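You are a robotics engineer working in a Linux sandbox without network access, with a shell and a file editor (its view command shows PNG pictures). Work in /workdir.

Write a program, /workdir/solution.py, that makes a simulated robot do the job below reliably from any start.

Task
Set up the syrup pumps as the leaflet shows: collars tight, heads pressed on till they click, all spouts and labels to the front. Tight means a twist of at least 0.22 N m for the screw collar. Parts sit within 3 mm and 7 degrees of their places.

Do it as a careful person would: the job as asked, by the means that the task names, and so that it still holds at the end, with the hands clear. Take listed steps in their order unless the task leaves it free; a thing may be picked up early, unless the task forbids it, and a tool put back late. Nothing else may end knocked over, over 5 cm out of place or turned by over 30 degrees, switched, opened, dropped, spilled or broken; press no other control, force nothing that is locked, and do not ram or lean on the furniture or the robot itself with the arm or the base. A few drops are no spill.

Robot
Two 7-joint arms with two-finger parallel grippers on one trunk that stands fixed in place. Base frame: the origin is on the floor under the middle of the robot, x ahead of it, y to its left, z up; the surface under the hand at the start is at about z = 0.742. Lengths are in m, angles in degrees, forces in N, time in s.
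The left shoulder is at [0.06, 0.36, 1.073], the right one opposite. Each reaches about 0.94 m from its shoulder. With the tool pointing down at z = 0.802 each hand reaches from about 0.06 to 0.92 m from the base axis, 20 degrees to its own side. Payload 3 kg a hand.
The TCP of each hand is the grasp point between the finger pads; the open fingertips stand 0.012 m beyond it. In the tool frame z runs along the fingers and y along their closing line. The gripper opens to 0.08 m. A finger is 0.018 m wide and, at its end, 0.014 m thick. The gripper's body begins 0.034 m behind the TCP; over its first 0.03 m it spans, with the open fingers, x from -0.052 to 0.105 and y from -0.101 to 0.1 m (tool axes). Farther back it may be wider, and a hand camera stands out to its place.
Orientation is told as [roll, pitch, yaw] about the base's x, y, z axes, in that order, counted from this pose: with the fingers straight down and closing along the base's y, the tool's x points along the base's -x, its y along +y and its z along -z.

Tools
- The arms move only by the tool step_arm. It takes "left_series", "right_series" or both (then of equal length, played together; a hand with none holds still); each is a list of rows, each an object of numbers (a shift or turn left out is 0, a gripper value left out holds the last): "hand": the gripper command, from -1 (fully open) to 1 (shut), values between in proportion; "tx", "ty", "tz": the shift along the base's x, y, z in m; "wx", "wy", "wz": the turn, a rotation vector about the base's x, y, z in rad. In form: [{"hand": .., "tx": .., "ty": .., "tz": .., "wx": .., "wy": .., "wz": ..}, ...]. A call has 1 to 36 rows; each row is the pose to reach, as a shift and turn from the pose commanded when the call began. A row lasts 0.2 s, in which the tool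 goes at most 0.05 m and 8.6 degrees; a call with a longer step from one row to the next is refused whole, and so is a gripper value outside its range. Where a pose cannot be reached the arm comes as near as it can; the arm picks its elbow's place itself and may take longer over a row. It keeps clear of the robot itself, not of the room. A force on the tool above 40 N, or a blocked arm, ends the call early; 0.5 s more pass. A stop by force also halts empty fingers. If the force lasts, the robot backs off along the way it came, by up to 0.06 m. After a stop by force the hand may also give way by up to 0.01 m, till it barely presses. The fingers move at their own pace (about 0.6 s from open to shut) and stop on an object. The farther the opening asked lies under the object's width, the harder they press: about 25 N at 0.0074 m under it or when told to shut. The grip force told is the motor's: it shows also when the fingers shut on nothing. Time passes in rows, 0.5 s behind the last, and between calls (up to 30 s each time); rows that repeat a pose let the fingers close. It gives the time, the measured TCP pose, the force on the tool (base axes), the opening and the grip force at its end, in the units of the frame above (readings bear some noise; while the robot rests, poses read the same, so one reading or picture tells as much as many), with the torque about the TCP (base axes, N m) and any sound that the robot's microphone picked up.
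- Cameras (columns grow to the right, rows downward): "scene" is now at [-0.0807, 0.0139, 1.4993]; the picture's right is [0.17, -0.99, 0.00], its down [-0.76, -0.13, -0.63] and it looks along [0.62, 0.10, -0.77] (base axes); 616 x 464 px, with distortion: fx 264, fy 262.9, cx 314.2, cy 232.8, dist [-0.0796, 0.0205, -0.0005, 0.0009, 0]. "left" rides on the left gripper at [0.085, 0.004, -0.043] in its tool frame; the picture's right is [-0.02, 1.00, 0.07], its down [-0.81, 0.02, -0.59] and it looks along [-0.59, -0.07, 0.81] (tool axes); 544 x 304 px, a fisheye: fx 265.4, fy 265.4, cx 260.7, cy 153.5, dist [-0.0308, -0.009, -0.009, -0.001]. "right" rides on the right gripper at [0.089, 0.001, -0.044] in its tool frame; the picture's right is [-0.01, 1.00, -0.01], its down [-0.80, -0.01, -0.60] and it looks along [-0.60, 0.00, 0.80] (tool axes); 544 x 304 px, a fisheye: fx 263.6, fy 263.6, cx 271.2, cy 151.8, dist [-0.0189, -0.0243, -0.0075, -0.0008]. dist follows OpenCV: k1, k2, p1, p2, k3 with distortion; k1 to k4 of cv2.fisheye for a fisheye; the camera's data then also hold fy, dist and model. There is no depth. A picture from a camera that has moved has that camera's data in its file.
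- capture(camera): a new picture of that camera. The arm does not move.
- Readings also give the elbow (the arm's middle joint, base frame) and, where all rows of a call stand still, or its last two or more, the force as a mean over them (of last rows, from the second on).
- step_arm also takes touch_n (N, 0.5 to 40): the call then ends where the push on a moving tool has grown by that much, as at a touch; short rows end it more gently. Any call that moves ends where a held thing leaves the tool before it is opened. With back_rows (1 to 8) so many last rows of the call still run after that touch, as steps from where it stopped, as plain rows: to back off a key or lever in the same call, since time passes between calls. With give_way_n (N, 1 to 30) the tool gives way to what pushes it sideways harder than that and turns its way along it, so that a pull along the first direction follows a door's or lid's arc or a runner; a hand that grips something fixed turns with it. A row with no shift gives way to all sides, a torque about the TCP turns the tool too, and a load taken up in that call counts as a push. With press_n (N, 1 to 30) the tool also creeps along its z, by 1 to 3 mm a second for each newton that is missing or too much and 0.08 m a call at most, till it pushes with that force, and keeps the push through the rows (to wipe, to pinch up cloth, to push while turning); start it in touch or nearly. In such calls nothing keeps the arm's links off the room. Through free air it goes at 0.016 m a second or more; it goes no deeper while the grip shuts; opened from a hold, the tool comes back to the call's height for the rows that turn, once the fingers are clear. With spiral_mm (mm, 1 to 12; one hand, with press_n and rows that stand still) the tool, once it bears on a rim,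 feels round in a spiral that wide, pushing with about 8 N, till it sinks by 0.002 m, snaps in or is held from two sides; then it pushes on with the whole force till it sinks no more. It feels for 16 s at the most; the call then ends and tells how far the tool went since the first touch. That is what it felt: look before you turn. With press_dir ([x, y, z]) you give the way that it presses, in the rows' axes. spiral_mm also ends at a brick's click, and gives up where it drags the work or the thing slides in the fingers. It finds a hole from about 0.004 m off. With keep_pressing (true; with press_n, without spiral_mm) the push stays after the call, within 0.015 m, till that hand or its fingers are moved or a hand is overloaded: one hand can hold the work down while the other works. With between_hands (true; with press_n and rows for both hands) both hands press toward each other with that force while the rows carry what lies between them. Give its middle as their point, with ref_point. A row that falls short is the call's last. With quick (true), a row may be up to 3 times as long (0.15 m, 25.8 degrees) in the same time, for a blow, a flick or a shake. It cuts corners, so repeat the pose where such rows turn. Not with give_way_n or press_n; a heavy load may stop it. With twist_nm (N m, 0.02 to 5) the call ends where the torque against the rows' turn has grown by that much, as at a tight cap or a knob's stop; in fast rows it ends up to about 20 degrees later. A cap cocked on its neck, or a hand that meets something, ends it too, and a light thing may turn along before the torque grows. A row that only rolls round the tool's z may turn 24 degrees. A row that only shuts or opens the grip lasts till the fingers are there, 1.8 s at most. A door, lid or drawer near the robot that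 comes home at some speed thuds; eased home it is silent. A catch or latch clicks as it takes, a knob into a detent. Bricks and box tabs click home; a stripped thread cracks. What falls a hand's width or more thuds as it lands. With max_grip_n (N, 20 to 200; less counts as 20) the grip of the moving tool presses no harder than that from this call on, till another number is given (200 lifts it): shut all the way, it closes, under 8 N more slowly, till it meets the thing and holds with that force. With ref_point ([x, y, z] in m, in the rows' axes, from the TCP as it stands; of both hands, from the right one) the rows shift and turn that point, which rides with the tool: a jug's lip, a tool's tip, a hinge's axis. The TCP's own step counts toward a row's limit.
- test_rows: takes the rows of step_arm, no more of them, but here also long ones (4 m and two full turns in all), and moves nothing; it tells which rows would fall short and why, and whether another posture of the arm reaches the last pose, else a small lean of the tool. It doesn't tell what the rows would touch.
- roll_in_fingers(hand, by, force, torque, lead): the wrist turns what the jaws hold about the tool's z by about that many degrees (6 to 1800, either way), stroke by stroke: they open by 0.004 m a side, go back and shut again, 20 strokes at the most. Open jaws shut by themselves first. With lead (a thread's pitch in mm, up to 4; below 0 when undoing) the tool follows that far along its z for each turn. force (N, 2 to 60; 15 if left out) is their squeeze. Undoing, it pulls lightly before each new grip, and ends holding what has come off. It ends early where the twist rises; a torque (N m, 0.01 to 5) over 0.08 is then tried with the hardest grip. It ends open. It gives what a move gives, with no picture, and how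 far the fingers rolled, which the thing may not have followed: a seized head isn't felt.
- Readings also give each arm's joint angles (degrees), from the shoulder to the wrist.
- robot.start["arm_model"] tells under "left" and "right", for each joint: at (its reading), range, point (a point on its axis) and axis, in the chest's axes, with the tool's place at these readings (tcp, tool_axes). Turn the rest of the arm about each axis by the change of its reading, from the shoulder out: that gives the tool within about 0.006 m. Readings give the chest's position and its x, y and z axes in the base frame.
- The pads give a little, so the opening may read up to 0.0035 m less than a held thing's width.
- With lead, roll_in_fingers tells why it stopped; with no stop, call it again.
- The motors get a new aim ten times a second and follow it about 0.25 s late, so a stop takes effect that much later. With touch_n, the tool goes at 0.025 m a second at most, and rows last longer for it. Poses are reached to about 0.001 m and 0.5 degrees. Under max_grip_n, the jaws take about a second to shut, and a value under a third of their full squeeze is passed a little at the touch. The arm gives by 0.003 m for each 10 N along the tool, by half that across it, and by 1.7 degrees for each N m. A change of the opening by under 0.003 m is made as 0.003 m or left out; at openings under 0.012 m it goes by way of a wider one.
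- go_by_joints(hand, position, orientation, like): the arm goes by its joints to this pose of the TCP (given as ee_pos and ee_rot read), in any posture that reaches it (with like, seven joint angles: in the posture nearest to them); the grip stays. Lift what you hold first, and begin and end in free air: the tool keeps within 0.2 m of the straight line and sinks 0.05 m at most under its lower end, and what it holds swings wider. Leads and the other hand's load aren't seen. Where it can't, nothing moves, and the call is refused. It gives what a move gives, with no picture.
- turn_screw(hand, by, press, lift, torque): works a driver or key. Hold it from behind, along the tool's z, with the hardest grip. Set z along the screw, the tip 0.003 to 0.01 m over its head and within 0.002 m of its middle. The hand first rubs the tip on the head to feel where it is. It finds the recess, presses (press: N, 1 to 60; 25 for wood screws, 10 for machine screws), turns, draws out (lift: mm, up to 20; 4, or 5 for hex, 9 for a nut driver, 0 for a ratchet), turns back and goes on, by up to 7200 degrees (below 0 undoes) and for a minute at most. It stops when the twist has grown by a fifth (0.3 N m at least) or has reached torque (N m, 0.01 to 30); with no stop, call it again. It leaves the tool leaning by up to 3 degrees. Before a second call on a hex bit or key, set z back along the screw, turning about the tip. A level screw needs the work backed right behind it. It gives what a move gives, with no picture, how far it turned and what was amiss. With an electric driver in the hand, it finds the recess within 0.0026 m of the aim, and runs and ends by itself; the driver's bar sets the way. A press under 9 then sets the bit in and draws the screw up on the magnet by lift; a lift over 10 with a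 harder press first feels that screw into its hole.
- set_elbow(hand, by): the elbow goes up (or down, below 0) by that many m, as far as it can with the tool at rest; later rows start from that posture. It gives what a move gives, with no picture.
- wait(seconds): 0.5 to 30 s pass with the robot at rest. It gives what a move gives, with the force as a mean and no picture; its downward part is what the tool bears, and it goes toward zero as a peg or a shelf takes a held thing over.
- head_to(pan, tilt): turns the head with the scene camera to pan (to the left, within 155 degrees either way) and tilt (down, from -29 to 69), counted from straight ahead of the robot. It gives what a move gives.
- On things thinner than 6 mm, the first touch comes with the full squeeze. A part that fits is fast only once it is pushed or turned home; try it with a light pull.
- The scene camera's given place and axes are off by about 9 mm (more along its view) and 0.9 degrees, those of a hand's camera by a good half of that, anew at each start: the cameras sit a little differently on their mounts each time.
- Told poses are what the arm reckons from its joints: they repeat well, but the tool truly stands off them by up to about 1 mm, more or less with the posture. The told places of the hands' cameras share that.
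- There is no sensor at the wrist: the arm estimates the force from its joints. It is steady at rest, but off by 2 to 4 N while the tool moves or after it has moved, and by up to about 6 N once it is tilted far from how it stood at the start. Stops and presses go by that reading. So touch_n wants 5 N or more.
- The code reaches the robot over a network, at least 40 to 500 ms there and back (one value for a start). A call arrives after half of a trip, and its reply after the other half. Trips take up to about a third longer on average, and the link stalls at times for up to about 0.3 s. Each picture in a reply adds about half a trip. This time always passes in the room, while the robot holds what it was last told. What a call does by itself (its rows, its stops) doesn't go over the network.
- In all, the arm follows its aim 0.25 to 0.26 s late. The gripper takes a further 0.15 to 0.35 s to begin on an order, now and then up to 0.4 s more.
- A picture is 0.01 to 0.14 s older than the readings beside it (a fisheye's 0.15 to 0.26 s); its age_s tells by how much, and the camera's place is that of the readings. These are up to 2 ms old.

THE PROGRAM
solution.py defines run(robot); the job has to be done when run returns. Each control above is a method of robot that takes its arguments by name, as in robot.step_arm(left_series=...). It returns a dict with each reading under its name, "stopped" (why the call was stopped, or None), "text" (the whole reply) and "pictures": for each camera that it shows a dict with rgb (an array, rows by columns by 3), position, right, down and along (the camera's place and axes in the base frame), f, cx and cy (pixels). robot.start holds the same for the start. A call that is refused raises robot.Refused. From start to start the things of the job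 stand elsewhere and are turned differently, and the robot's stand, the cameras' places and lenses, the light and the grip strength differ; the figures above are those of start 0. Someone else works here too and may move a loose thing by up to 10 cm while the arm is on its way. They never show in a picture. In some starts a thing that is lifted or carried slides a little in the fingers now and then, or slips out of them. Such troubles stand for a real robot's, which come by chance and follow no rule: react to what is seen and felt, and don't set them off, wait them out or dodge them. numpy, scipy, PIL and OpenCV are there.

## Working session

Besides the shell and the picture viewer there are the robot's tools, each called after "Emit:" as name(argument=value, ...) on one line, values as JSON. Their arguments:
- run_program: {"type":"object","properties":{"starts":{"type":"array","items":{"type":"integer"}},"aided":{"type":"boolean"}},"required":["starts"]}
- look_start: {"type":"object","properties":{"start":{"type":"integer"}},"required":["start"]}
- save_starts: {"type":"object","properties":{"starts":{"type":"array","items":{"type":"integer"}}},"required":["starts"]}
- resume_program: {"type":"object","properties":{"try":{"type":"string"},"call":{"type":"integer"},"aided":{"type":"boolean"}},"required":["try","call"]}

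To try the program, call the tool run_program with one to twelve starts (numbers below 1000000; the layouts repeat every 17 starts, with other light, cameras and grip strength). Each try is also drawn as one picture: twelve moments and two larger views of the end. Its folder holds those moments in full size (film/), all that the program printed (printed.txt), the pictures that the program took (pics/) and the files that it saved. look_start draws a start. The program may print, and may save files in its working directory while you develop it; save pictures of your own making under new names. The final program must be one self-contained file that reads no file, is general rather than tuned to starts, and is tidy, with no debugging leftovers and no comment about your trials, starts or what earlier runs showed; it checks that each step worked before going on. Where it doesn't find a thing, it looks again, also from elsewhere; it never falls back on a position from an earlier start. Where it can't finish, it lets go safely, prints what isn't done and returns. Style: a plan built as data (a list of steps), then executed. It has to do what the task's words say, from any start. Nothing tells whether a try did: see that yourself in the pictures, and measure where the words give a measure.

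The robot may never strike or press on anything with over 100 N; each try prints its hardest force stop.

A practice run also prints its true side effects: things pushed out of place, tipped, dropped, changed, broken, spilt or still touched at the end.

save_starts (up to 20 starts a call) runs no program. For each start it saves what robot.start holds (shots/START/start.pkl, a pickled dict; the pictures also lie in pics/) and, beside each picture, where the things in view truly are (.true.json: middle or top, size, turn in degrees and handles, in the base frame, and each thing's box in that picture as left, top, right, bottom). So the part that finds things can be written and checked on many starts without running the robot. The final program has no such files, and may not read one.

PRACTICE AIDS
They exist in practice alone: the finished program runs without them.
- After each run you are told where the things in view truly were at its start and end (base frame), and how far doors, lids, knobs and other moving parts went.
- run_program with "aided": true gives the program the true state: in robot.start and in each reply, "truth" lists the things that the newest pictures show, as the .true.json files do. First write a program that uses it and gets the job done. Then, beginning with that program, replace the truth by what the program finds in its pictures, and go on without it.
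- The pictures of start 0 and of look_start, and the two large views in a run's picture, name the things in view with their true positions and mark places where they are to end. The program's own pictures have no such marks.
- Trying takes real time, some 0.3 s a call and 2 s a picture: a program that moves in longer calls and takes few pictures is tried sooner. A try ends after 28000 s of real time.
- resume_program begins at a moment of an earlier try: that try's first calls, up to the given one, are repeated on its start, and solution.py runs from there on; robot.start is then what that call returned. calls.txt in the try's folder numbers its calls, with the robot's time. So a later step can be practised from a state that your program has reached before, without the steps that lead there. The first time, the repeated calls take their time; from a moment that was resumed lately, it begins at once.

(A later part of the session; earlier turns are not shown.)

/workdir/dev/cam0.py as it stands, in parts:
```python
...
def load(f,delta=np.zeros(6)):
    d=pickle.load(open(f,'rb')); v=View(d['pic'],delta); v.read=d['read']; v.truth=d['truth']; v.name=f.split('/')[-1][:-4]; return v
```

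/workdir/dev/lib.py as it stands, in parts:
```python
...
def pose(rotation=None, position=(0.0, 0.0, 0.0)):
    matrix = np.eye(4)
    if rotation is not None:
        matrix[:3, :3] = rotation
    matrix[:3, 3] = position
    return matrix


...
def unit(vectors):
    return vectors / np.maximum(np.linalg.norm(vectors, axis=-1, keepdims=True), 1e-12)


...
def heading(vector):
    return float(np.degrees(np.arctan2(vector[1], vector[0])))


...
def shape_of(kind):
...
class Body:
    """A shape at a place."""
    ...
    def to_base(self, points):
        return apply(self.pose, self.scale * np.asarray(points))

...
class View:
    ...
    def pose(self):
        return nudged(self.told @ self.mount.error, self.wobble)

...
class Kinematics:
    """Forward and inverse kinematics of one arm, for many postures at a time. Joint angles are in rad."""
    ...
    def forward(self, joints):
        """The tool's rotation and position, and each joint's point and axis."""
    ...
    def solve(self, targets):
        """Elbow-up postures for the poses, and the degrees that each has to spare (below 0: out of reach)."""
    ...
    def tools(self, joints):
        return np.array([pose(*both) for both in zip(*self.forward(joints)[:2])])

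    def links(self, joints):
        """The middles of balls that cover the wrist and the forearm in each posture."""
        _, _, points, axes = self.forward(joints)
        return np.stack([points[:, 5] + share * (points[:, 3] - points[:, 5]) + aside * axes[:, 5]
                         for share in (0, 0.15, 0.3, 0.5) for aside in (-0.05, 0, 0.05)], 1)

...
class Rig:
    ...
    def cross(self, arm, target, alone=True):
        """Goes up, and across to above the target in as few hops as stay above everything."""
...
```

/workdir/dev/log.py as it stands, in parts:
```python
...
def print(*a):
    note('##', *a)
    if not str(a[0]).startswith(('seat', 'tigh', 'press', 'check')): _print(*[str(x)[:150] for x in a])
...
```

```bash
cd /workdir && grep -E " X |##|Error|heard" runs/032*/log.txt | cut -c1-150
```

```text
[22] X 0 0 touch h 10.1 collar 39 tilt 0/0 | pressed h 5.6 collar 39 tilt 4/0 | up h 15.1 collar 39 tilt 4/0
[25] X 1.2 0 touch h 5.9 collar 39 tilt 5/1 | up h 17.3 collar 39 tilt 5/1
[28] X 1.2 60 touch h 5.8 collar 40 tilt 4/1 | up h 16.4 collar 40 tilt 4/1
[31] X 1.2 120 touch h 5.7 collar 39 tilt 5/0 | up h 16.7 collar 39 tilt 5/0
[34] X 1.2 180 touch h 5.8 collar 39 tilt 4/0 | up h 16.9 collar 39 tilt 4/0
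[37] X 1.2 240 touch h 5.9 collar 39 tilt 4/1 | up h 16.3 collar 39 tilt 4/1
[40] X 1.2 300 touch h 6.0 collar 40 tilt 5/1 | up h 17.2 collar 40 tilt 5/1
[43] X 2.4 0 touch h 6.0 collar 40 tilt 4/1 | up h 16.7 collar 40 tilt 4/1
[46] X 2.4 60 touch h 5.9 collar 39 tilt 4/1 | up h 16.8 collar 39 tilt 4/1
[49] X 2.4 120 touch h 5.5 collar 40 tilt 5/0 | up h 16.9 collar 40 tilt 5/1
[52] X 2.4 180 touch h 6.1 collar 40 tilt 4/1 | up h 17.2 collar 40 tilt 4/1
[55] X 2.4 240 touch h 6.0 collar 40 tilt 4/1 | up h 17.0 collar 40 tilt 5/1
[58] X 2.4 300 touch h 6.2 collar 40 tilt 5/1 | up h 16.8 collar 40 tilt 5/1
[61] X 3.6 0 touch h 6.2 collar 40 tilt 5/1 | up h 17.0 collar 40 tilt 5/1
[64] X 3.6 60 touch h 6.3 collar 40 tilt 4/1 | up h 16.5 collar 40 tilt 4/1
[67] X 3.6 120 touch h 6.2 collar 39 tilt 4/1 | up h 16.2 collar 39 tilt 4/1
[70] X 3.6 180 touch h 6.2 collar 40 tilt 5/1 | up h 17.6 collar 40 tilt 5/2
[73] X 3.6 240 touch h 6.2 collar 40 tilt 4/2 | up h 16.7 collar 40 tilt 4/2
[76] X 3.6 300 touch h 6.5 collar 40 tilt 4/2 | up h 17.2 collar 40 tilt 4/2
[89] ## All steps are done.
```

```bash
cd /workdir && dev/L 031_start44 850 935 170; dev/L 031_start44 1085 1190 150; grep -n -i "force" runs/031_start47/log.txt | cut -c1-220
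```

```text
[850] confirm True 0.76 0.76 0.77 moved 0.1 0.0 err 0.8 0.3 0.1 yaw 1 tilt 0/0
[850] legs [('left', 31, 0, 'lean', 0, [0.564, 0.169, 0.885])] True from [0.6 0.406 0.748]
[855] confirm True 0.45 0.37 0.37 moved 0.1 0.1 err 0.8 0.3 0.1 yaw 1 tilt 0/0
[858] step_arm left [0.6094 0.4331 0.8555] F [-1.1, -0.1, 0.0] stopped in row 9 (left hand): held thing left tool; commanded pose is now measured one
[858] ## seat head (bay 3): head has slipped out of fingers
[860] recovered
[870] remeasure True 0.5 0.51 moved 0.2 0.7 err 0.4 0.6 -0.9 yaw 0 tilt 0/0
[891] search_for moved 117.0 5.5 err 0.5 0.5 0.9 yaw 1 tilt 5/5
[891] -> [0.666 0.423 0.747]
[903] remeasure True 0.74 0.74 0.38 moved 0.2 0.4 err 0.6 0.4 0.8 yaw 1 tilt 5/5
[903] legs [('left', 31, 1, 'lean', 15, [0.564, 0.169, 0.885])] True from [0.666 0.422 0.747]
[908] confirm True 0.49 0.51 0.54 max 0.54 moved 0.4 0.0 err 0.3 0.2 0.8 yaw 1 tilt 5/5
[909] step_arm left [0.6757 0.4514 0.7778] F [-0.8, 0.0, -0.1] left forearm leant on something, up to 44 N | stopped in row 3 (left hand): arm was blocked (forearm o
[909] ## seat head (bay 3): left arm did not arrive: stopped in row 3 (left hand): arm was blocked (forearm on something outside); commanded pose is now measured one
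[910] step_arm left [0.6748 0.4504 0.7775] F [-0.8, 1.1, 0.4] left forearm leant on something, up to 12 N
[911] step_arm right [ 0.3301 -0.3597 1.143 ] F [0.4, 0.0, 0.0] left forearm leant on something, up to 8 N
[911] recovered
[912] step_arm left [0.6739 0.4493 0.9418] F [-1.2, 0.1, -0.8] left forearm leant on something, up to 8 N
[921] remeasure True 0.46 0.52 moved 0.2 2.5 err 0.6 0.5 -0.9 yaw -0 tilt 0/0
[932] remeasure True 0.74 0.74 0.37 moved 0.5 0.5 err 0.6 0.3 0.9 yaw 1 tilt 5/5
[932] legs [('left', 31, 1, 'lean', 15, [0.685, -0.135, 0.736])] False from [0.666 0.422 0.747]
[1094] seems gone head
[1094] remeasure False 0.27 0.36 moved 0.0 0.0 err 0.2 -5.9 -0.7 yaw 9 tilt 0/7
[1102] seems gone head
[1102] remeasure False 0.24 0.36 moved 0.0 0.0 err 0.2 -5.9 -0.7 yaw 9 tilt 0/7
[1110] seems gone head
[1110] remeasure False 0.2 0.38 moved 0.0 0.0 err 0.2 -5.9 -0.7 yaw 9 tilt 0/7
[1118] seems gone head
[1118] remeasure False 0.22 0.37 moved 0.0 0.0 err 0.2 -5.9 -0.7 yaw 9 tilt 0/7
[1118] ## check head (bay 1): head is not to be found
[1120] recovered
[1128] remeasure True 0.54 0.54 moved 1.0 2.6 err 0.6 0.3 -0.9 yaw 0 tilt 0/0
[1136] seems gone head
[1136] remeasure False 0.23 0.38 moved 0.0 0.0 err 0.2 -5.9 -0.7 yaw 9 tilt 0/7
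[1144] remeasure True 0.25 0.38 moved 1.8 10.0 err 0.4 -0.8 -0.1 yaw 2 tilt 8/7
[1154] step_arm left [0.5367 0.3217 0.923 ] F [-0.6, -0.6, 1.2] stopped in row 10 touch
[1158] step_arm left [0.5372 0.3223 0.9219] F [-0.7, 0.2, 3.5] stopped in row 10 touch
[1159] sounded 170.0 over stem foot
[1168] remeasure True 0.37 0.44 moved 1.0 1.5 err 0.5 -0.2 0.3 yaw 1 tilt 0/0
[1168] STEP check head (bay 2) t 2799 cpu 205
[1176] remeasure True 0.55 0.56 moved 1.2 0.0 err 1.0 -0.1 0.3 yaw 0 tilt 0/0
[1176] STEP check head (bay 3) t 2819 cpu 207
[1184] remeasure True 0.64 0.67 moved 0.9 0.4 err 0.5 -0.2 -0.7 yaw 0 tilt 0/0
[1188] ## All steps are done.
[1188] END cpu 209
219:[827]     step_arm left [0.6179 0.0073 0.9007] F [1.1, 0.8, -0.5] heard: snap | stopped in row 5 (left hand): the force on the tool passed its limit at 42 N (the readings are f
```

```bash
cd /workdir && cat src/60_rig.py
```

```text
# ---------------------------------------------------------------------------------------------- moving and looking

# Views as (how far to the arm's own side the target lies, distance, yaw, lean): of the table, and round the rack.
OVERVIEWS = ((0.08, 0.44, 20, 15), (0.33, 0.42, 0, 5))
RACK_VIEWS = ((0, 0.29, -30, 12), (0, 0.25, 75, 22), (0, 0.31, 155, 18), (0.29, 0.40, 165, 18), (0.29, 0.36, 80, 28))
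LONGEST_HOP = 0.45
TABLE_MIDDLE = (0.57, 0.07, NOMINAL_TABLE)
REBOUND = 0.8 * MM      # how far the tool rests above a surface after it has touched it


class Rig:
    """Both arms: moves them over the things, one at a time, and looks with their cameras."""

    def __init__(self, robot):
        self.link = Link(robot)
        self.world = World()
        self.arms = [Arm(self.link, side) for side in SIDES]
        self.planner = Planner(self.world, self.arms)
        for arm, partner in zip(self.arms, reversed(self.arms)):
            arm.partner = partner

    def park(self, but=None):
        for arm in self.arms:
            if arm is not but and gap_between(arm.pose, arm.home)[0] > 0.02:
                self.travel(arm, arm.home, alone=False)

    def leeway(self, arm, tools, postures=None):
        """How far the arm and its load are above everything else at each of the poses."""
        balls = arm.kinematics.links(arm.kinematics.solve(tools)[0] if postures is None else postures)
        points = [gripper_cloud(tools), *(balls + corner for corner in lathe((0.03, -LINK_RADIUS), sides=4))]
        if arm.load is not None:
            points.append([arm.load.at(tool @ inverse(arm.grip.tool)).to_base(arm.load.shape.cloud[::5])
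                           for tool in tools])
        return self.world.headroom(np.concatenate(points, axis=1), but=[arm.load]).min(1)

    def skyway(self, arm, target):
        """Poses from above the tool to above the target that pass over everything.

        They are as level and as straight as the reach allows; else they slope, or bend toward the shoulder."""
        straight, options = np.array([arm.pose, *arm.route(target, TRAVEL_SPEED)]), []
        for bend, slope in itertools.product((0, 2, 4), (0, 0.01, 0.025, 0.06)):
            way = np.pad(straight, ((bend, bend), (0, 0), (0, 0)), "edge")
            index, inward = np.arange(len(way))[:, None], (arm.shoulder - way[:, :3, 3]) * (1, 1, 0)
            far = rises(np.linalg.norm(inward, axis=1, keepdims=True), 0.4, 0.65)
            way[:, :3, 3] += 0.04 * np.minimum(index, index[::-1]).clip(0, bend) * far * unit(inward)
            needed = way[:, 2, 3] - self.leeway(arm, way)
            way[:, 2, 3] = np.maximum(way[:, 2, 3], (needed - slope * np.abs(index - index.T)).max(1))
            beyond = arm.kinematics.solve(way)[1] <= 0
            if not beyond.any():
                return way
            options.append((beyond.mean() + (beyond * way[:, 2, 3])[[0, -1]].sum() * 100, way))
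        return min(options, key=lambda option: option[0])[1]

    def cross(self, arm, target, alone=True):
        """Goes up, and across to above the target in as few hops as stay above everything."""
        if alone:
            self.park(but=arm)
        way, here = self.skyway(arm, target), 0
        postures, spare = arm.kinematics.solve(way)

        def hop_to(i):
            sweep = np.linspace(arm.joints, postures[i], 24)
            return (spare[i] > 0 and gap_between(arm.pose, way[i])[0] < LONGEST_HOP
                    and self.leeway(arm, arm.kinematics.tools(sweep), sweep).min() > -0.01
                    and arm.hop(way[i], postures[i]))

        arm.move(way[0])
        while here < len(way) - 1:
            here = next(filter(hop_to, range(len(way) - 1, here, -1)), here + 1)
            if not arm.is_at(way[here]):
                arm.move(way[here], TRAVEL_SPEED)

    def descend(self, arm, target):
        """Goes down to the target, slowly once it is among the things."""
        among_things = max(-self.leeway(arm, [target])[0], 0)
        if arm.pose[2, 3] > target[2, 3] + among_things + 0.02:
            arm.move(shift(among_things * Z) @ target, TRAVEL_SPEED / 2)
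        if arm.pose[2, 3] > target[2, 3] + 2 * MM:
            arm.creep(target)

    def travel(self, arm, target, opening=None, alone=True):
        self.cross(arm, target, alone)
        if opening is not None and abs(opening - arm.opening) > 2 * MM:
            arm.set_opening(opening)
        self.descend(arm, target)

    def tour(self, centre, stops):
        """Pictures by both hands from the stops round the centre pose, drawn in where they are out of reach."""
        views = []
        for arm, (aside, distance, yaw, lean) in itertools.product(self.arms, stops):
            target = apply(centre, (0, arm.outward * aside, 0.01))
            tool = arm.viewpoint(target, distance, -arm.outward * yaw, lean)
            tools = [shift(unit((arm.shoulder - target) * (1, 1, 0)) * back) @ tool for back in np.arange(0, 0.3, 0.02)]
            free = self.world.headroom(gripper_cloud(tools)).min(1) > -0.03
            for index in np.flatnonzero(free & (arm.spare(tools) > 8))[:1]:
                self.travel(arm, tools[index], FULL_OPENING)
                views.append(arm.picture())
        return views

    def look(self, points, earlier=(), but=(), facing=None):
        """A close, clear picture of the points from another side than the earlier ones, or of a face with this normal."""
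        middle, others = points.mean(0), self.world.bodies(but=but)
        nearest = max(0.17, 2.3 * np.linalg.norm(points - middle, axis=1).max())
        sample = points[::len(points) // 16 + 1]
        options = []
        for arm in self.arms:
            tools = np.array([[arm.viewpoint(middle, nearest + more, yaw, lean) for more in np.arange(0, 0.25, 0.025)]
                              for yaw in range(0, 360, 20) for lean in (-16, 0, 16)])
            free = self.world.headroom(gripper_cloud(tools)[..., ::4, :]).min(-1) > 0
            free &= self.world.off_the_walls(tools)
            free[free] = arm.spare(tools[free]) > 12
            for tool in (row[usable.argmax()] for row, usable in zip(tools, free) if usable.any()):
                eye = (tool @ arm.camera)[:3, 3]
                seen = np.mean(np.min([body.entry(eye, sample) for body in others], axis=0) > 0.98)
                news = min([rises(angle_between(eye - middle, view.eye - middle), 0, 55) for view in earlier] + [1])
                spread = np.linalg.svd(np.cross(points - middle, unit(eye - middle)), compute_uv=False)[1] / len(points)
                square = np.sqrt(spread) if facing is None else unit(eye - middle) @ facing - 0.3
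                effort = np.dot(gap_between(arm.pose, tool), (1, 0.001)) + 5 * self.planner.troubles_at(tool, 0.07)
                options.append(((seen + 0.02) * news * square / np.linalg.norm(eye - middle) / (1 + effort), arm, tool))
        if not options:
            raise Trouble("no hand gets a view of the place")
        _, arm, tool = max(options, key=lambda option: option[0])
        with self.planner.trying(tool):
            self.travel(arm, tool, FULL_OPENING)
        return arm.picture()

    def looks(self, points, count, but=(), earlier=()):
        """The earlier views and so many more."""
        views = list(earlier)
        for _ in range(count):
            views.append(self.look(points, views, but))
        return views

    def find_rack(self, aside):
        """Finds the rack and the leaflet from high up, then calibrates the cameras on it; returns the pictures."""
        world, views = self.world, self.tour(shift(np.add(TABLE_MIDDLE, aside)), OVERVIEWS)
        world.find_rack(views)
        world.find_leaflet(views)
        rack = world.bodies("rack")[0]
        for arm in self.arms:
            arm.home = arm.parking_place(np.clip(0.5 - abs(rack.middle - arm.shoulder)[1], 0, 0.2))
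        views += self.tour(rack.pose, RACK_VIEWS)
        calibrate(world, views, [rack], (12, 8, 6, 4, 3))
        for arm in self.arms:
            arm.mount.known = True
        calibrate(world, views, [rack], (3, 3, 2, 2))
        if fit(rack.at(rack.pose), views, [], STILL_SLACK, (3, 3)) < RACK_FOUND:
            raise Trouble("the rack is not where it seemed to be")
        return views

    def touch_rack(self):
        """Finds the table's height by touching the floor of the rack's tray with the fingertips."""
        world, rack = self.world, self.world.bodies("rack")[0]
        spots = [rack.at(rack.pose @ shift(np.array([TRAY_X, y, FLOOR]) * MM * rack.scale)).pose for y in (-40, 0, 40)]
        tools = [shift(FINGERTIP * MM * Z) @ spot @ turn(Z, yaw) @ DOWN for spot in spots for yaw in (0, 180)]
        options = [(min(spare / 30, 1) + 50 * clearance(shift(-5 * MM * Z) @ tool, 0, world.cloud(but=[rack])), arm, tool)
                   for arm in self.arms for spare, tool in zip(arm.spare(tools), tools)]
        _, arm, tool = max(options, key=lambda option: option[0])
        self.travel(arm, shift(15 * MM * Z) @ tool, opening=0)
        if not arm.feel(shift(-15 * MM * Z) @ tool):
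            raise Trouble("the rack's floor was not felt")
        world.resize(1, arm.pose[2, 3] - tool[2, 3] - REBOUND)
        world.table_slack = 0.001 * MM
        arm.move(shift(30 * MM * Z) @ tool)

    def take_stock(self, views, kinds):
        """Finds the things of these kinds that are not known yet, looking from more places while a part is missing."""
        world, rack = self.world, self.world.bodies("rack")[0]
        for aside in (None, -0.1, 0.1):
            if aside:
                views = views + self.tour(rack.pose @ shift(aside * X), RACK_VIEWS[2:] + OVERVIEWS)
            for kind in kinds if views else ():
                world.gather(kind, views)
            if all(len(world.bodies(kind)) == INVENTORY[kind] for kind in kinds if kind in GRIPS):
                break
        for three in map(world.bodies, PRINTS):
            if len(three) == 3 and not three[0].flavour:
                world.tell_flavours(three, views)

    def survey(self, aside):
        """Finds everything on the table, beginning with views that lie this far aside from its middle."""
        world, views = self.world, self.find_rack(aside)
        for tall in ("bottle", "stand"):
            world.gather(tall, views)
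        self.touch_rack()
        calibrate(world, views, world.bodies("rack"), (8, 6, 4, 3, 3, 2, 2, 2))
        world.find_leaflet(views)
        world.known = world.bodies("rack", "leaflet")
        world.find_table(views)
        self.take_stock(views, INVENTORY)

    def read_order(self):
        """The flavours from left to right as the leaflet shows them."""
        world, rack, views = self.world, self.world.bodies("rack")[0], []
        for _ in range(5):
            leaflets = world.bodies("leaflet")
            if leaflets:
                panel = leaflet_panel(leaflets[0], 5, 7).reshape(-1, 3)
                views.append(self.look(panel, views, leaflets, apply(pose(leaflets[0].pose[:3, :3]), (-0.88, 0, 0.48))))
                order = read_leaflet(leaflets[0], views[-1])
                if order:
                    return order
            views.append(self.look(rack.to_base(box((200, 330), (0, 400), (0, 150)) * MM), views, leaflets, -X))
            world.find_leaflet(views)
        raise Trouble("the leaflet can't be read")

    def search_for(self, part, views, radius):
        """Looks for a lost part within the radius of its last place, and then closely where it seems to be."""
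        world = self.world
        if radius < 0.2:
            round_it = lathe((radius, 0.02), (radius / 2, 0.02), sides=8) + (*part.middle[:2], world.table)
            views = views + self.looks(round_it, 5, but=[part])
        else:
            views = self.tour(world.bodies("rack")[0].pose @ shift((0.1 - radius / 4) * X), RACK_VIEWS + OVERVIEWS)
        if world.find_again(part, views, radius):
            world.find_again(part, views + self.looks(world.open_points(part), 3, but=[part]), 0.05 + part.shape.radius)

    def locate(self, part):
        """Measures the part where it was last seen, or else searches in ever wider rounds; returns close views."""
        world, views = self.world, []
        for radius in (0.13, 0.3, 0.8, None):
            if not part.lost:
                views = self.looks(world.open_points(part), 2, but=[part])
                if part.steady and world.confirm(part, views):
                    return views
                views = self.looks(world.open_points(part), 2, but=[part], earlier=views)
                if world.remeasure(part, views):
                    return views
            if radius and not part.fast:
                self.search_for(part, views, radius)
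        raise Impasse(f"the {part.kind} is not to be found")

    def find_print(self, part, views):
        """Turns the model's front to the part's label or lettering, looking at face after face till that is clear."""
        faces, others = faces_of(part), self.world.bodies(but=[part])
        unvisited = [face for face in faces if face.pose[2, 0] < 0.5]
        while True:
            scores = {face: print_score(face, views, others) for face in faces}
            best, second = sorted(faces, key=lambda face: -scores[face])[:2]
            if scores[best] > scores[second] + 0.3 or not unvisited:
                part.pose = best.pose
                return
            face = max(unvisited, key=scores.get)
            unvisited.remove(face)
            views = views + [self.look(print_patches(face)[0].reshape(-1, 3), (), [part], -face.pose[:3, 0])]
```

```bash
cd /workdir && dev/C 031_start44 904 912 20; dev/p <<'E'
import pickle
d=pickle.load(open('runs/031_start44/log.pkl','rb'))
for c in (907,909,912):
    r=d['log'][c-1][2]; print(c,r['left_joint angles'],r['left_elbow'])
for k,f,p,*_ in d['snaps'][-1][2]:
    if k.startswith(('leaf','rack')): print(k,p[:3,3].round(3),heading(p[:3,0]))
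last=None
for i,(n,k,r) in enumerate(d['log']):
    for t in r.get('truth') or []:
        if 'head' in t['name'] and abs(t['centre'][1]-0.317)<0.03 and t['centre'][2]>0.88:
            s=(t['yaw'],t['tilt'])
            if s!=last: print(i+1,n,t['yaw'],t['centre'],t['tilt'])
            last=s
print(d['world'][2])
E
dev/C 031_start47 825 830 250; dev/L 031_start44 932 1085 120 | grep -E "STEP|legs|##"
```

```text
904 step l 2208.7 [0.657 0.357 0.931] [  0   0 100] w 0.0799 [-1.1, -0.2, -0.6]  (3, [0.0, 0.0, 0.016]) 
905 go_b l 2210.8 [0.666 0.443 0.931] [  2 -20  36] w 0.0799 [-0.7, 0.4, 1.2]   
906 step l 2212.6 [0.666 0.443 0.931] [  2 -20  36] w 0.041 [-0.8, 0.4, 1.0]  (2, [0.0, 0.0, 0.0]) 
907 step l 2219.4 [0.666 0.442 0.788] [  2 -20  36] w 0.041 [-0.7, -0.2, 1.0] 9 (13, [0.0, -0.001, -0.144]) 
908 capt l None [0.666 0.442 0.788] [  2 -20  36] w 0.041 [-0.7, -0.2, 1.0]   taken
909 step l 2221.8 [0.676 0.451 0.778] [  2 -21  37] w 0.041 [-0.8, 0.0, -0.1] 9 (4, [0.007, 0.007, -0.027]) the left forearm lea
910 step l 2223.5 [0.675 0.45  0.778] [  2 -20  37] w 0.049 [-0.8, 1.1, 0.4]  (2, [0.0, 0.0, 0.0]) the left forearm lea
911 step r 2224.7 [ 0.33  -0.36   1.143] [0 0 0] w 0.0799 [0.4, 0.0, 0.0]  (2, [0.0, 0.0, 0.0]) the left forearm lea
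912 step l 2228.9 [0.674 0.449 0.942] [  2 -20  37] w 0.049 [-1.2, 0.1, -0.8]  (15, [-0.001, -0.001, 0.166]) the left forearm lea
907 [-0.7, 35.0, -8.9, 120.5, -36.4, 10.4, 64.4] [0.3081, 0.3759, 1.2849]
909 [-0.8, 37.7, -9.9, 118.2, -36.3, 8.9, 64.5] [0.3169, 0.378, 1.2729]
912 [-6.8, 16.2, -0.9, 122.7, -25.2, 26.4, 50.6] [0.226, 0.3809, 1.3539]
rack [0.511 0.239 0.736] 10.252376449786786
leaflet [0.684 0.514 0.736] 11.124524209185456
777 go_by_joints -80.0 [0.506, 0.316, 0.929] 0
782 step_arm -79.0 [0.508, 0.316, 0.898] 1
783 step_arm -80.0 [0.507, 0.316, 0.898] 1
784 step_arm -80.0 [0.507, 0.316, 0.898] 0
799 step_arm -79.0 [0.508, 0.315, 0.897] 0
800 step_arm -80.0 [0.507, 0.316, 0.897] 0
909 step_arm -84.0 [0.511, 0.321, 0.9] 15
910 step_arm -84.0 [0.511, 0.319, 0.9] 14
911 step_arm -85.0 [0.511, 0.319, 0.9] 14
912 step_arm -86.0 [0.507, 0.32, 0.899] 8
938 step_arm -88.0 [0.508, 0.314, 0.899] 5
940 step_arm -88.0 [0.507, 0.322, 0.898] 7
1149 step_arm -82.0 [0.508, 0.319, 0.898] 7
1154 step_arm -82.0 [0.507, 0.317, 0.898] 0
[[ 0.8422714  -0.5390537  -0.95142977]
 [ 0.90373784  0.42808634 -0.98507424]
 [-0.98639392 -0.16439899  0.31893404]
 [-0.98462327 -0.17469122  0.32429044]
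 [-0.9486833  -0.31622777  0.25298221]
 [-0.         -1.         -0.46      ]
 [-1.          0.          0.19      ]
 [-0.70710678  0.70710678 -0.48083261]
 [-0.          1.         -0.95      ]
 [ 1.         -0.         -1.04      ]
 [-0.98287219 -0.18428854  0.32311923]
 [-0.98233857 -0.18711211  0.32230061]
 [ 0.18711211 -0.98233857 -0.5477707 ]
 [ 0.16439899 -0.98639392 -0.53429671]
 [-0.18208926  0.983282   -0.82887031]
 [-0.16439899  0.98639392 -0.84007883]
 [ 0.98058068  0.19611614 -1.01784274]
 [ 0.98893635  0.14834045 -1.01959338]]
825 step l 1973.8 [0.616 0.008 0.927] [1 0 5] w 0.0288 [0.4, 2.3, 1.1] 9 (2, [0.0, 0.0, -0.0]) 
826 step l 1976.5 [0.617 0.008 0.906] [1 0 5] w 0.0288 [2.8, 1.4, -2.2] 5.5 (10, [0.0, 0.0, -0.029]) stopped in row 10 (left hand): the force on the tool changed by as much as was asked; the commanded pose now lies on the row's line, as far along as the tool got
827 step l 1978.2 [0.618 0.007 0.901] [1 0 5] w 0.0288 [1.1, 0.8, -0.5]  (10, [0.0, 0.0, 0.0]) heard: snap|stopped in row 5 (left hand): the force on the tool passed its limit at 42 N (the readings are from after the stop); the commanded pose is now the measured one
828 step l 1979.3 [0.618 0.007 0.913] [1 0 5] w 0.0288 [2.8, 0.4, -3.7]  (2, [0.0, 0.0, 0.013]) 
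829 step l 1980.8 [0.618 0.007 0.913] [1 0 5] w 0.0477 [2.9, 0.6, -2.9]  (2, [0.0, 0.0, 0.0]) 
830 step l 1982.4 [0.618 0.007 0.938] [1 0 5] w 0.0477 [2.9, 2.2, -2.1]  (4, [0.0, -0.001, 0.026]) 
[932] legs [('left', 31, 1, 'lean', 15, [0.685, -0.135, 0.736])] False from [0.666 0.422 0.747]
[962] legs [('right', 31, 0, 'lean', 0, [0.565, 0.168, 0.885])] True from [ 0.659 -0.151 0.747]
[991] STEP press head (bay 3) t 2424 cpu 178
[1000] STEP check trough (bay 2) t 2444 cpu 178
[1014] STEP check maple plate (bay 1) t 2467 cpu 179
[1027] STEP check berry plate (bay 2) t 2491 cpu 181
[1039] STEP check honey plate (bay 3) t 2514 cpu 182
[1051] STEP check maple bottle (bay 1) t 2540 cpu 184
[1060] STEP check berry bottle (bay 2) t 2559 cpu 186
[1072] STEP check honey bottle (bay 3) t 2581 cpu 188
[1083] STEP check head (bay 1) t 2606 cpu 190
```

View /workdir/runs/031_start44/film.png

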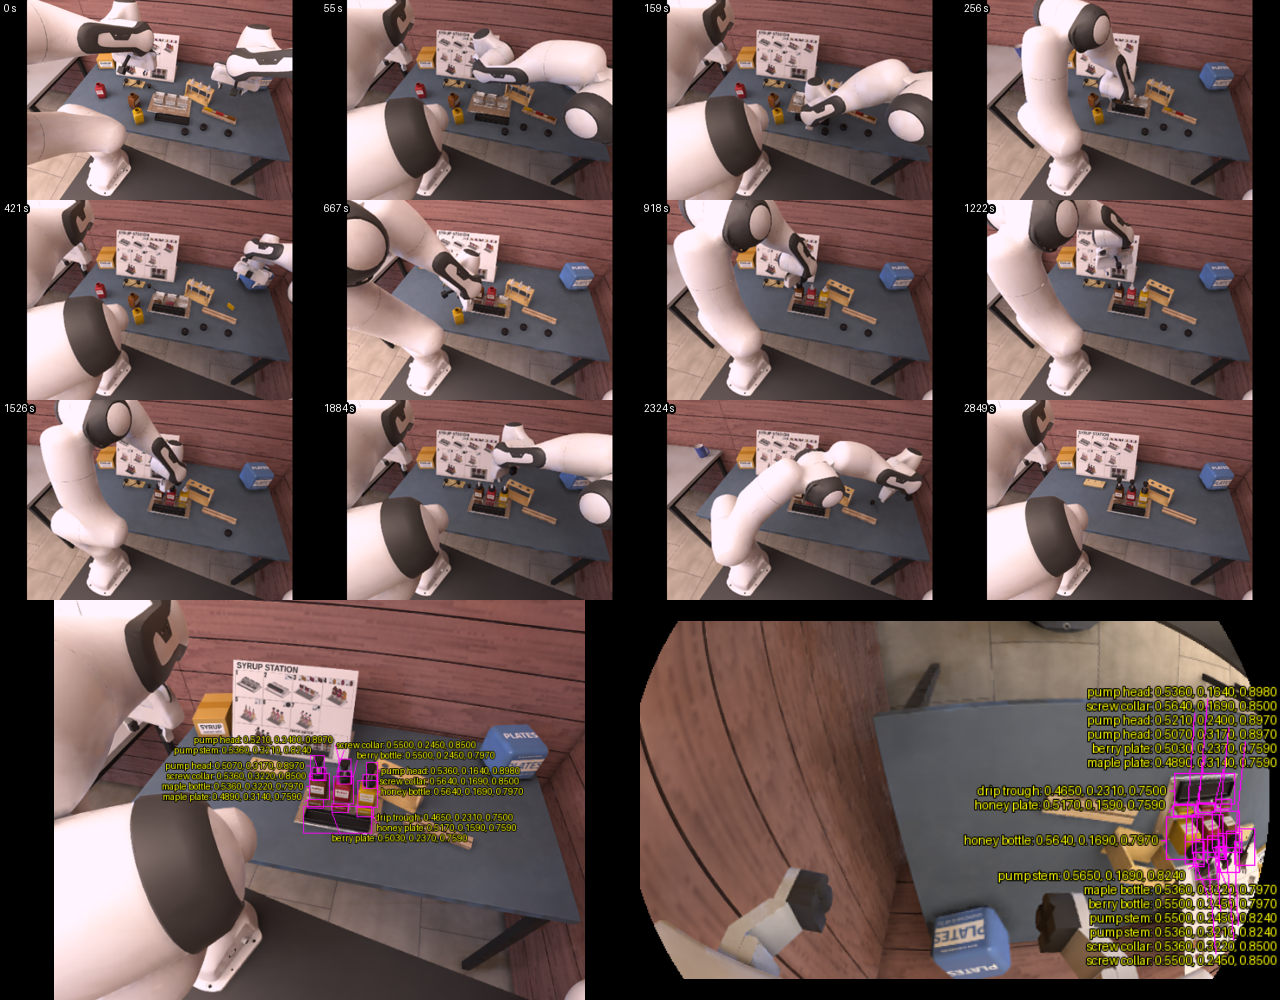

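```bash
cd /workdir && grep -h -c "leant" runs/0{21,25,29,31}*/log.txt | tr '\n' ' '; dev/p <<'E'
import pickle,glob,re
for run in sorted(glob.glob('runs/0[23]*')):
    try: txt=open(run+'/log.txt').read()
    except: continue
    cs=[(int(a),b,c) for a,b,c in re.findall(r'\[(\d+)\].*?the (left|right) (\w+) leant',txt)]
    if not cs: continue
    d=pickle.load(open(run+'/log.pkl','rb')); s=d['start']
    chest = pose(Rotation.from_matrix(np.transpose(s["chest axes"])).as_matrix(), s["chest position"])
    prev=-9
    for c,side,what in cs:
        if c-prev<4: prev=c; continue
        prev=c
        K=Kinematics(s['arm_model'][side],chest); r=d['log'][c-1][2]; q=np.radians([r[side+'_joint angles']])
        _,_,P,A=K.forward(q); P=P[0];A=A[0]
        snap=[x for x in d['snaps'] if x[0]<=c][-1]
        B=[Body(k,shape_of(k),p,sc) for k,f,p,sc,*_ in snap[2]]
        L=K.links(q)[0]; L2=K.links(K.solve(K.tools(q))[0])[0]
        best=min(((np.linalg.norm(b.to_base(b.shape.cloud)[:,None]-L,axis=-1).min(),b) for b in B),key=lambda e:e[0])
        cl=best[1].to_base(best[1].shape.cloud); p=cl[np.linalg.norm(cl[:,None]-L,axis=-1).min(1).argmin()]
        f=unit(P[3]-P[5]); v=p-P[5]
        print(run[5:],c,side,what,best[1].kind,'dist %.3f planned %.3f'%(best[0],np.linalg.norm(cl[:,None]-L2,axis=-1).min()),'along %.3f aside %.3f normal %.3f'%(v@f,v@A[5],v@np.cross(f,A[5])), 'p5-p4',(P[5]-P[4]).round(3), np.degrees(K.solve(K.tools(q))[0][0]-q[0]).round())
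E
```

```text
0 0 0 0 0 0 0 0 0 0 0 0 0 0 0 0 0 0 0 0 0 0 0 0 5 0 0 0 0 0 020_start8 469 left forearm stem dist 0.050 planned 0.050 along -0.018 aside -0.012 normal 0.045 p5-p4 [0. 0. 0.] [-0.  0.  1. -0. -1.  0.  1.]
020_start8 512 left wrist stem dist 0.051 planned 0.052 along -0.015 aside -0.013 normal 0.047 p5-p4 [0. 0. 0.] [-0.  0.  1. -0. -1.  0.  0.]
020_start8 555 left forearm stem dist 0.051 planned 0.051 along -0.005 aside -0.014 normal 0.049 p5-p4 [ 0. -0.  0.] [-0.  0.  0. -0. -0.  0.  0.]
020_start8 599 left wrist stem dist 0.052 planned 0.051 along -0.005 aside -0.015 normal 0.049 p5-p4 [0. 0. 0.] [ 1. -0. -1.  0.  1. -0. -1.]
020_start8 635 left wrist stem dist 0.051 planned 0.051 along -0.020 aside -0.015 normal 0.044 p5-p4 [ 0. -0.  0.] [ 1. -0. -1.  0.  1. -0. -1.]
020_start8 677 left wrist stem dist 0.051 planned 0.051 along -0.016 aside -0.013 normal 0.047 p5-p4 [0. 0. 0.] [-0.  0.  1. -0. -1.  0.  1.]
020_start8 720 left forearm stem dist 0.051 planned 0.051 along 0.005 aside -0.015 normal 0.048 p5-p4 [0. 0. 0.] [ 1.  0. -1. -0.  1.  0. -0.]
026_start11 213 left wrist head dist 0.123 planned 0.123 along -0.115 aside -0.003 normal -0.040 p5-p4 [0. 0. 0.] [ 3. -0. -3. -0.  1.  1. -0.]
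031_start44 909 left forearm head dist 0.076 planned 0.087 along -0.015 aside -0.114 normal -0.028 p5-p4 [ 0. -0.  0.] [-6. -0.  5. -1. -9.  2.  6.]
031_start44 938 left forearm head dist 0.069 planned 0.082 along -0.006 aside -0.106 normal -0.035 p5-p4 [0. 0. 0.] [ -6.  -0.   5.  -1. -10.   2.   7.]
```

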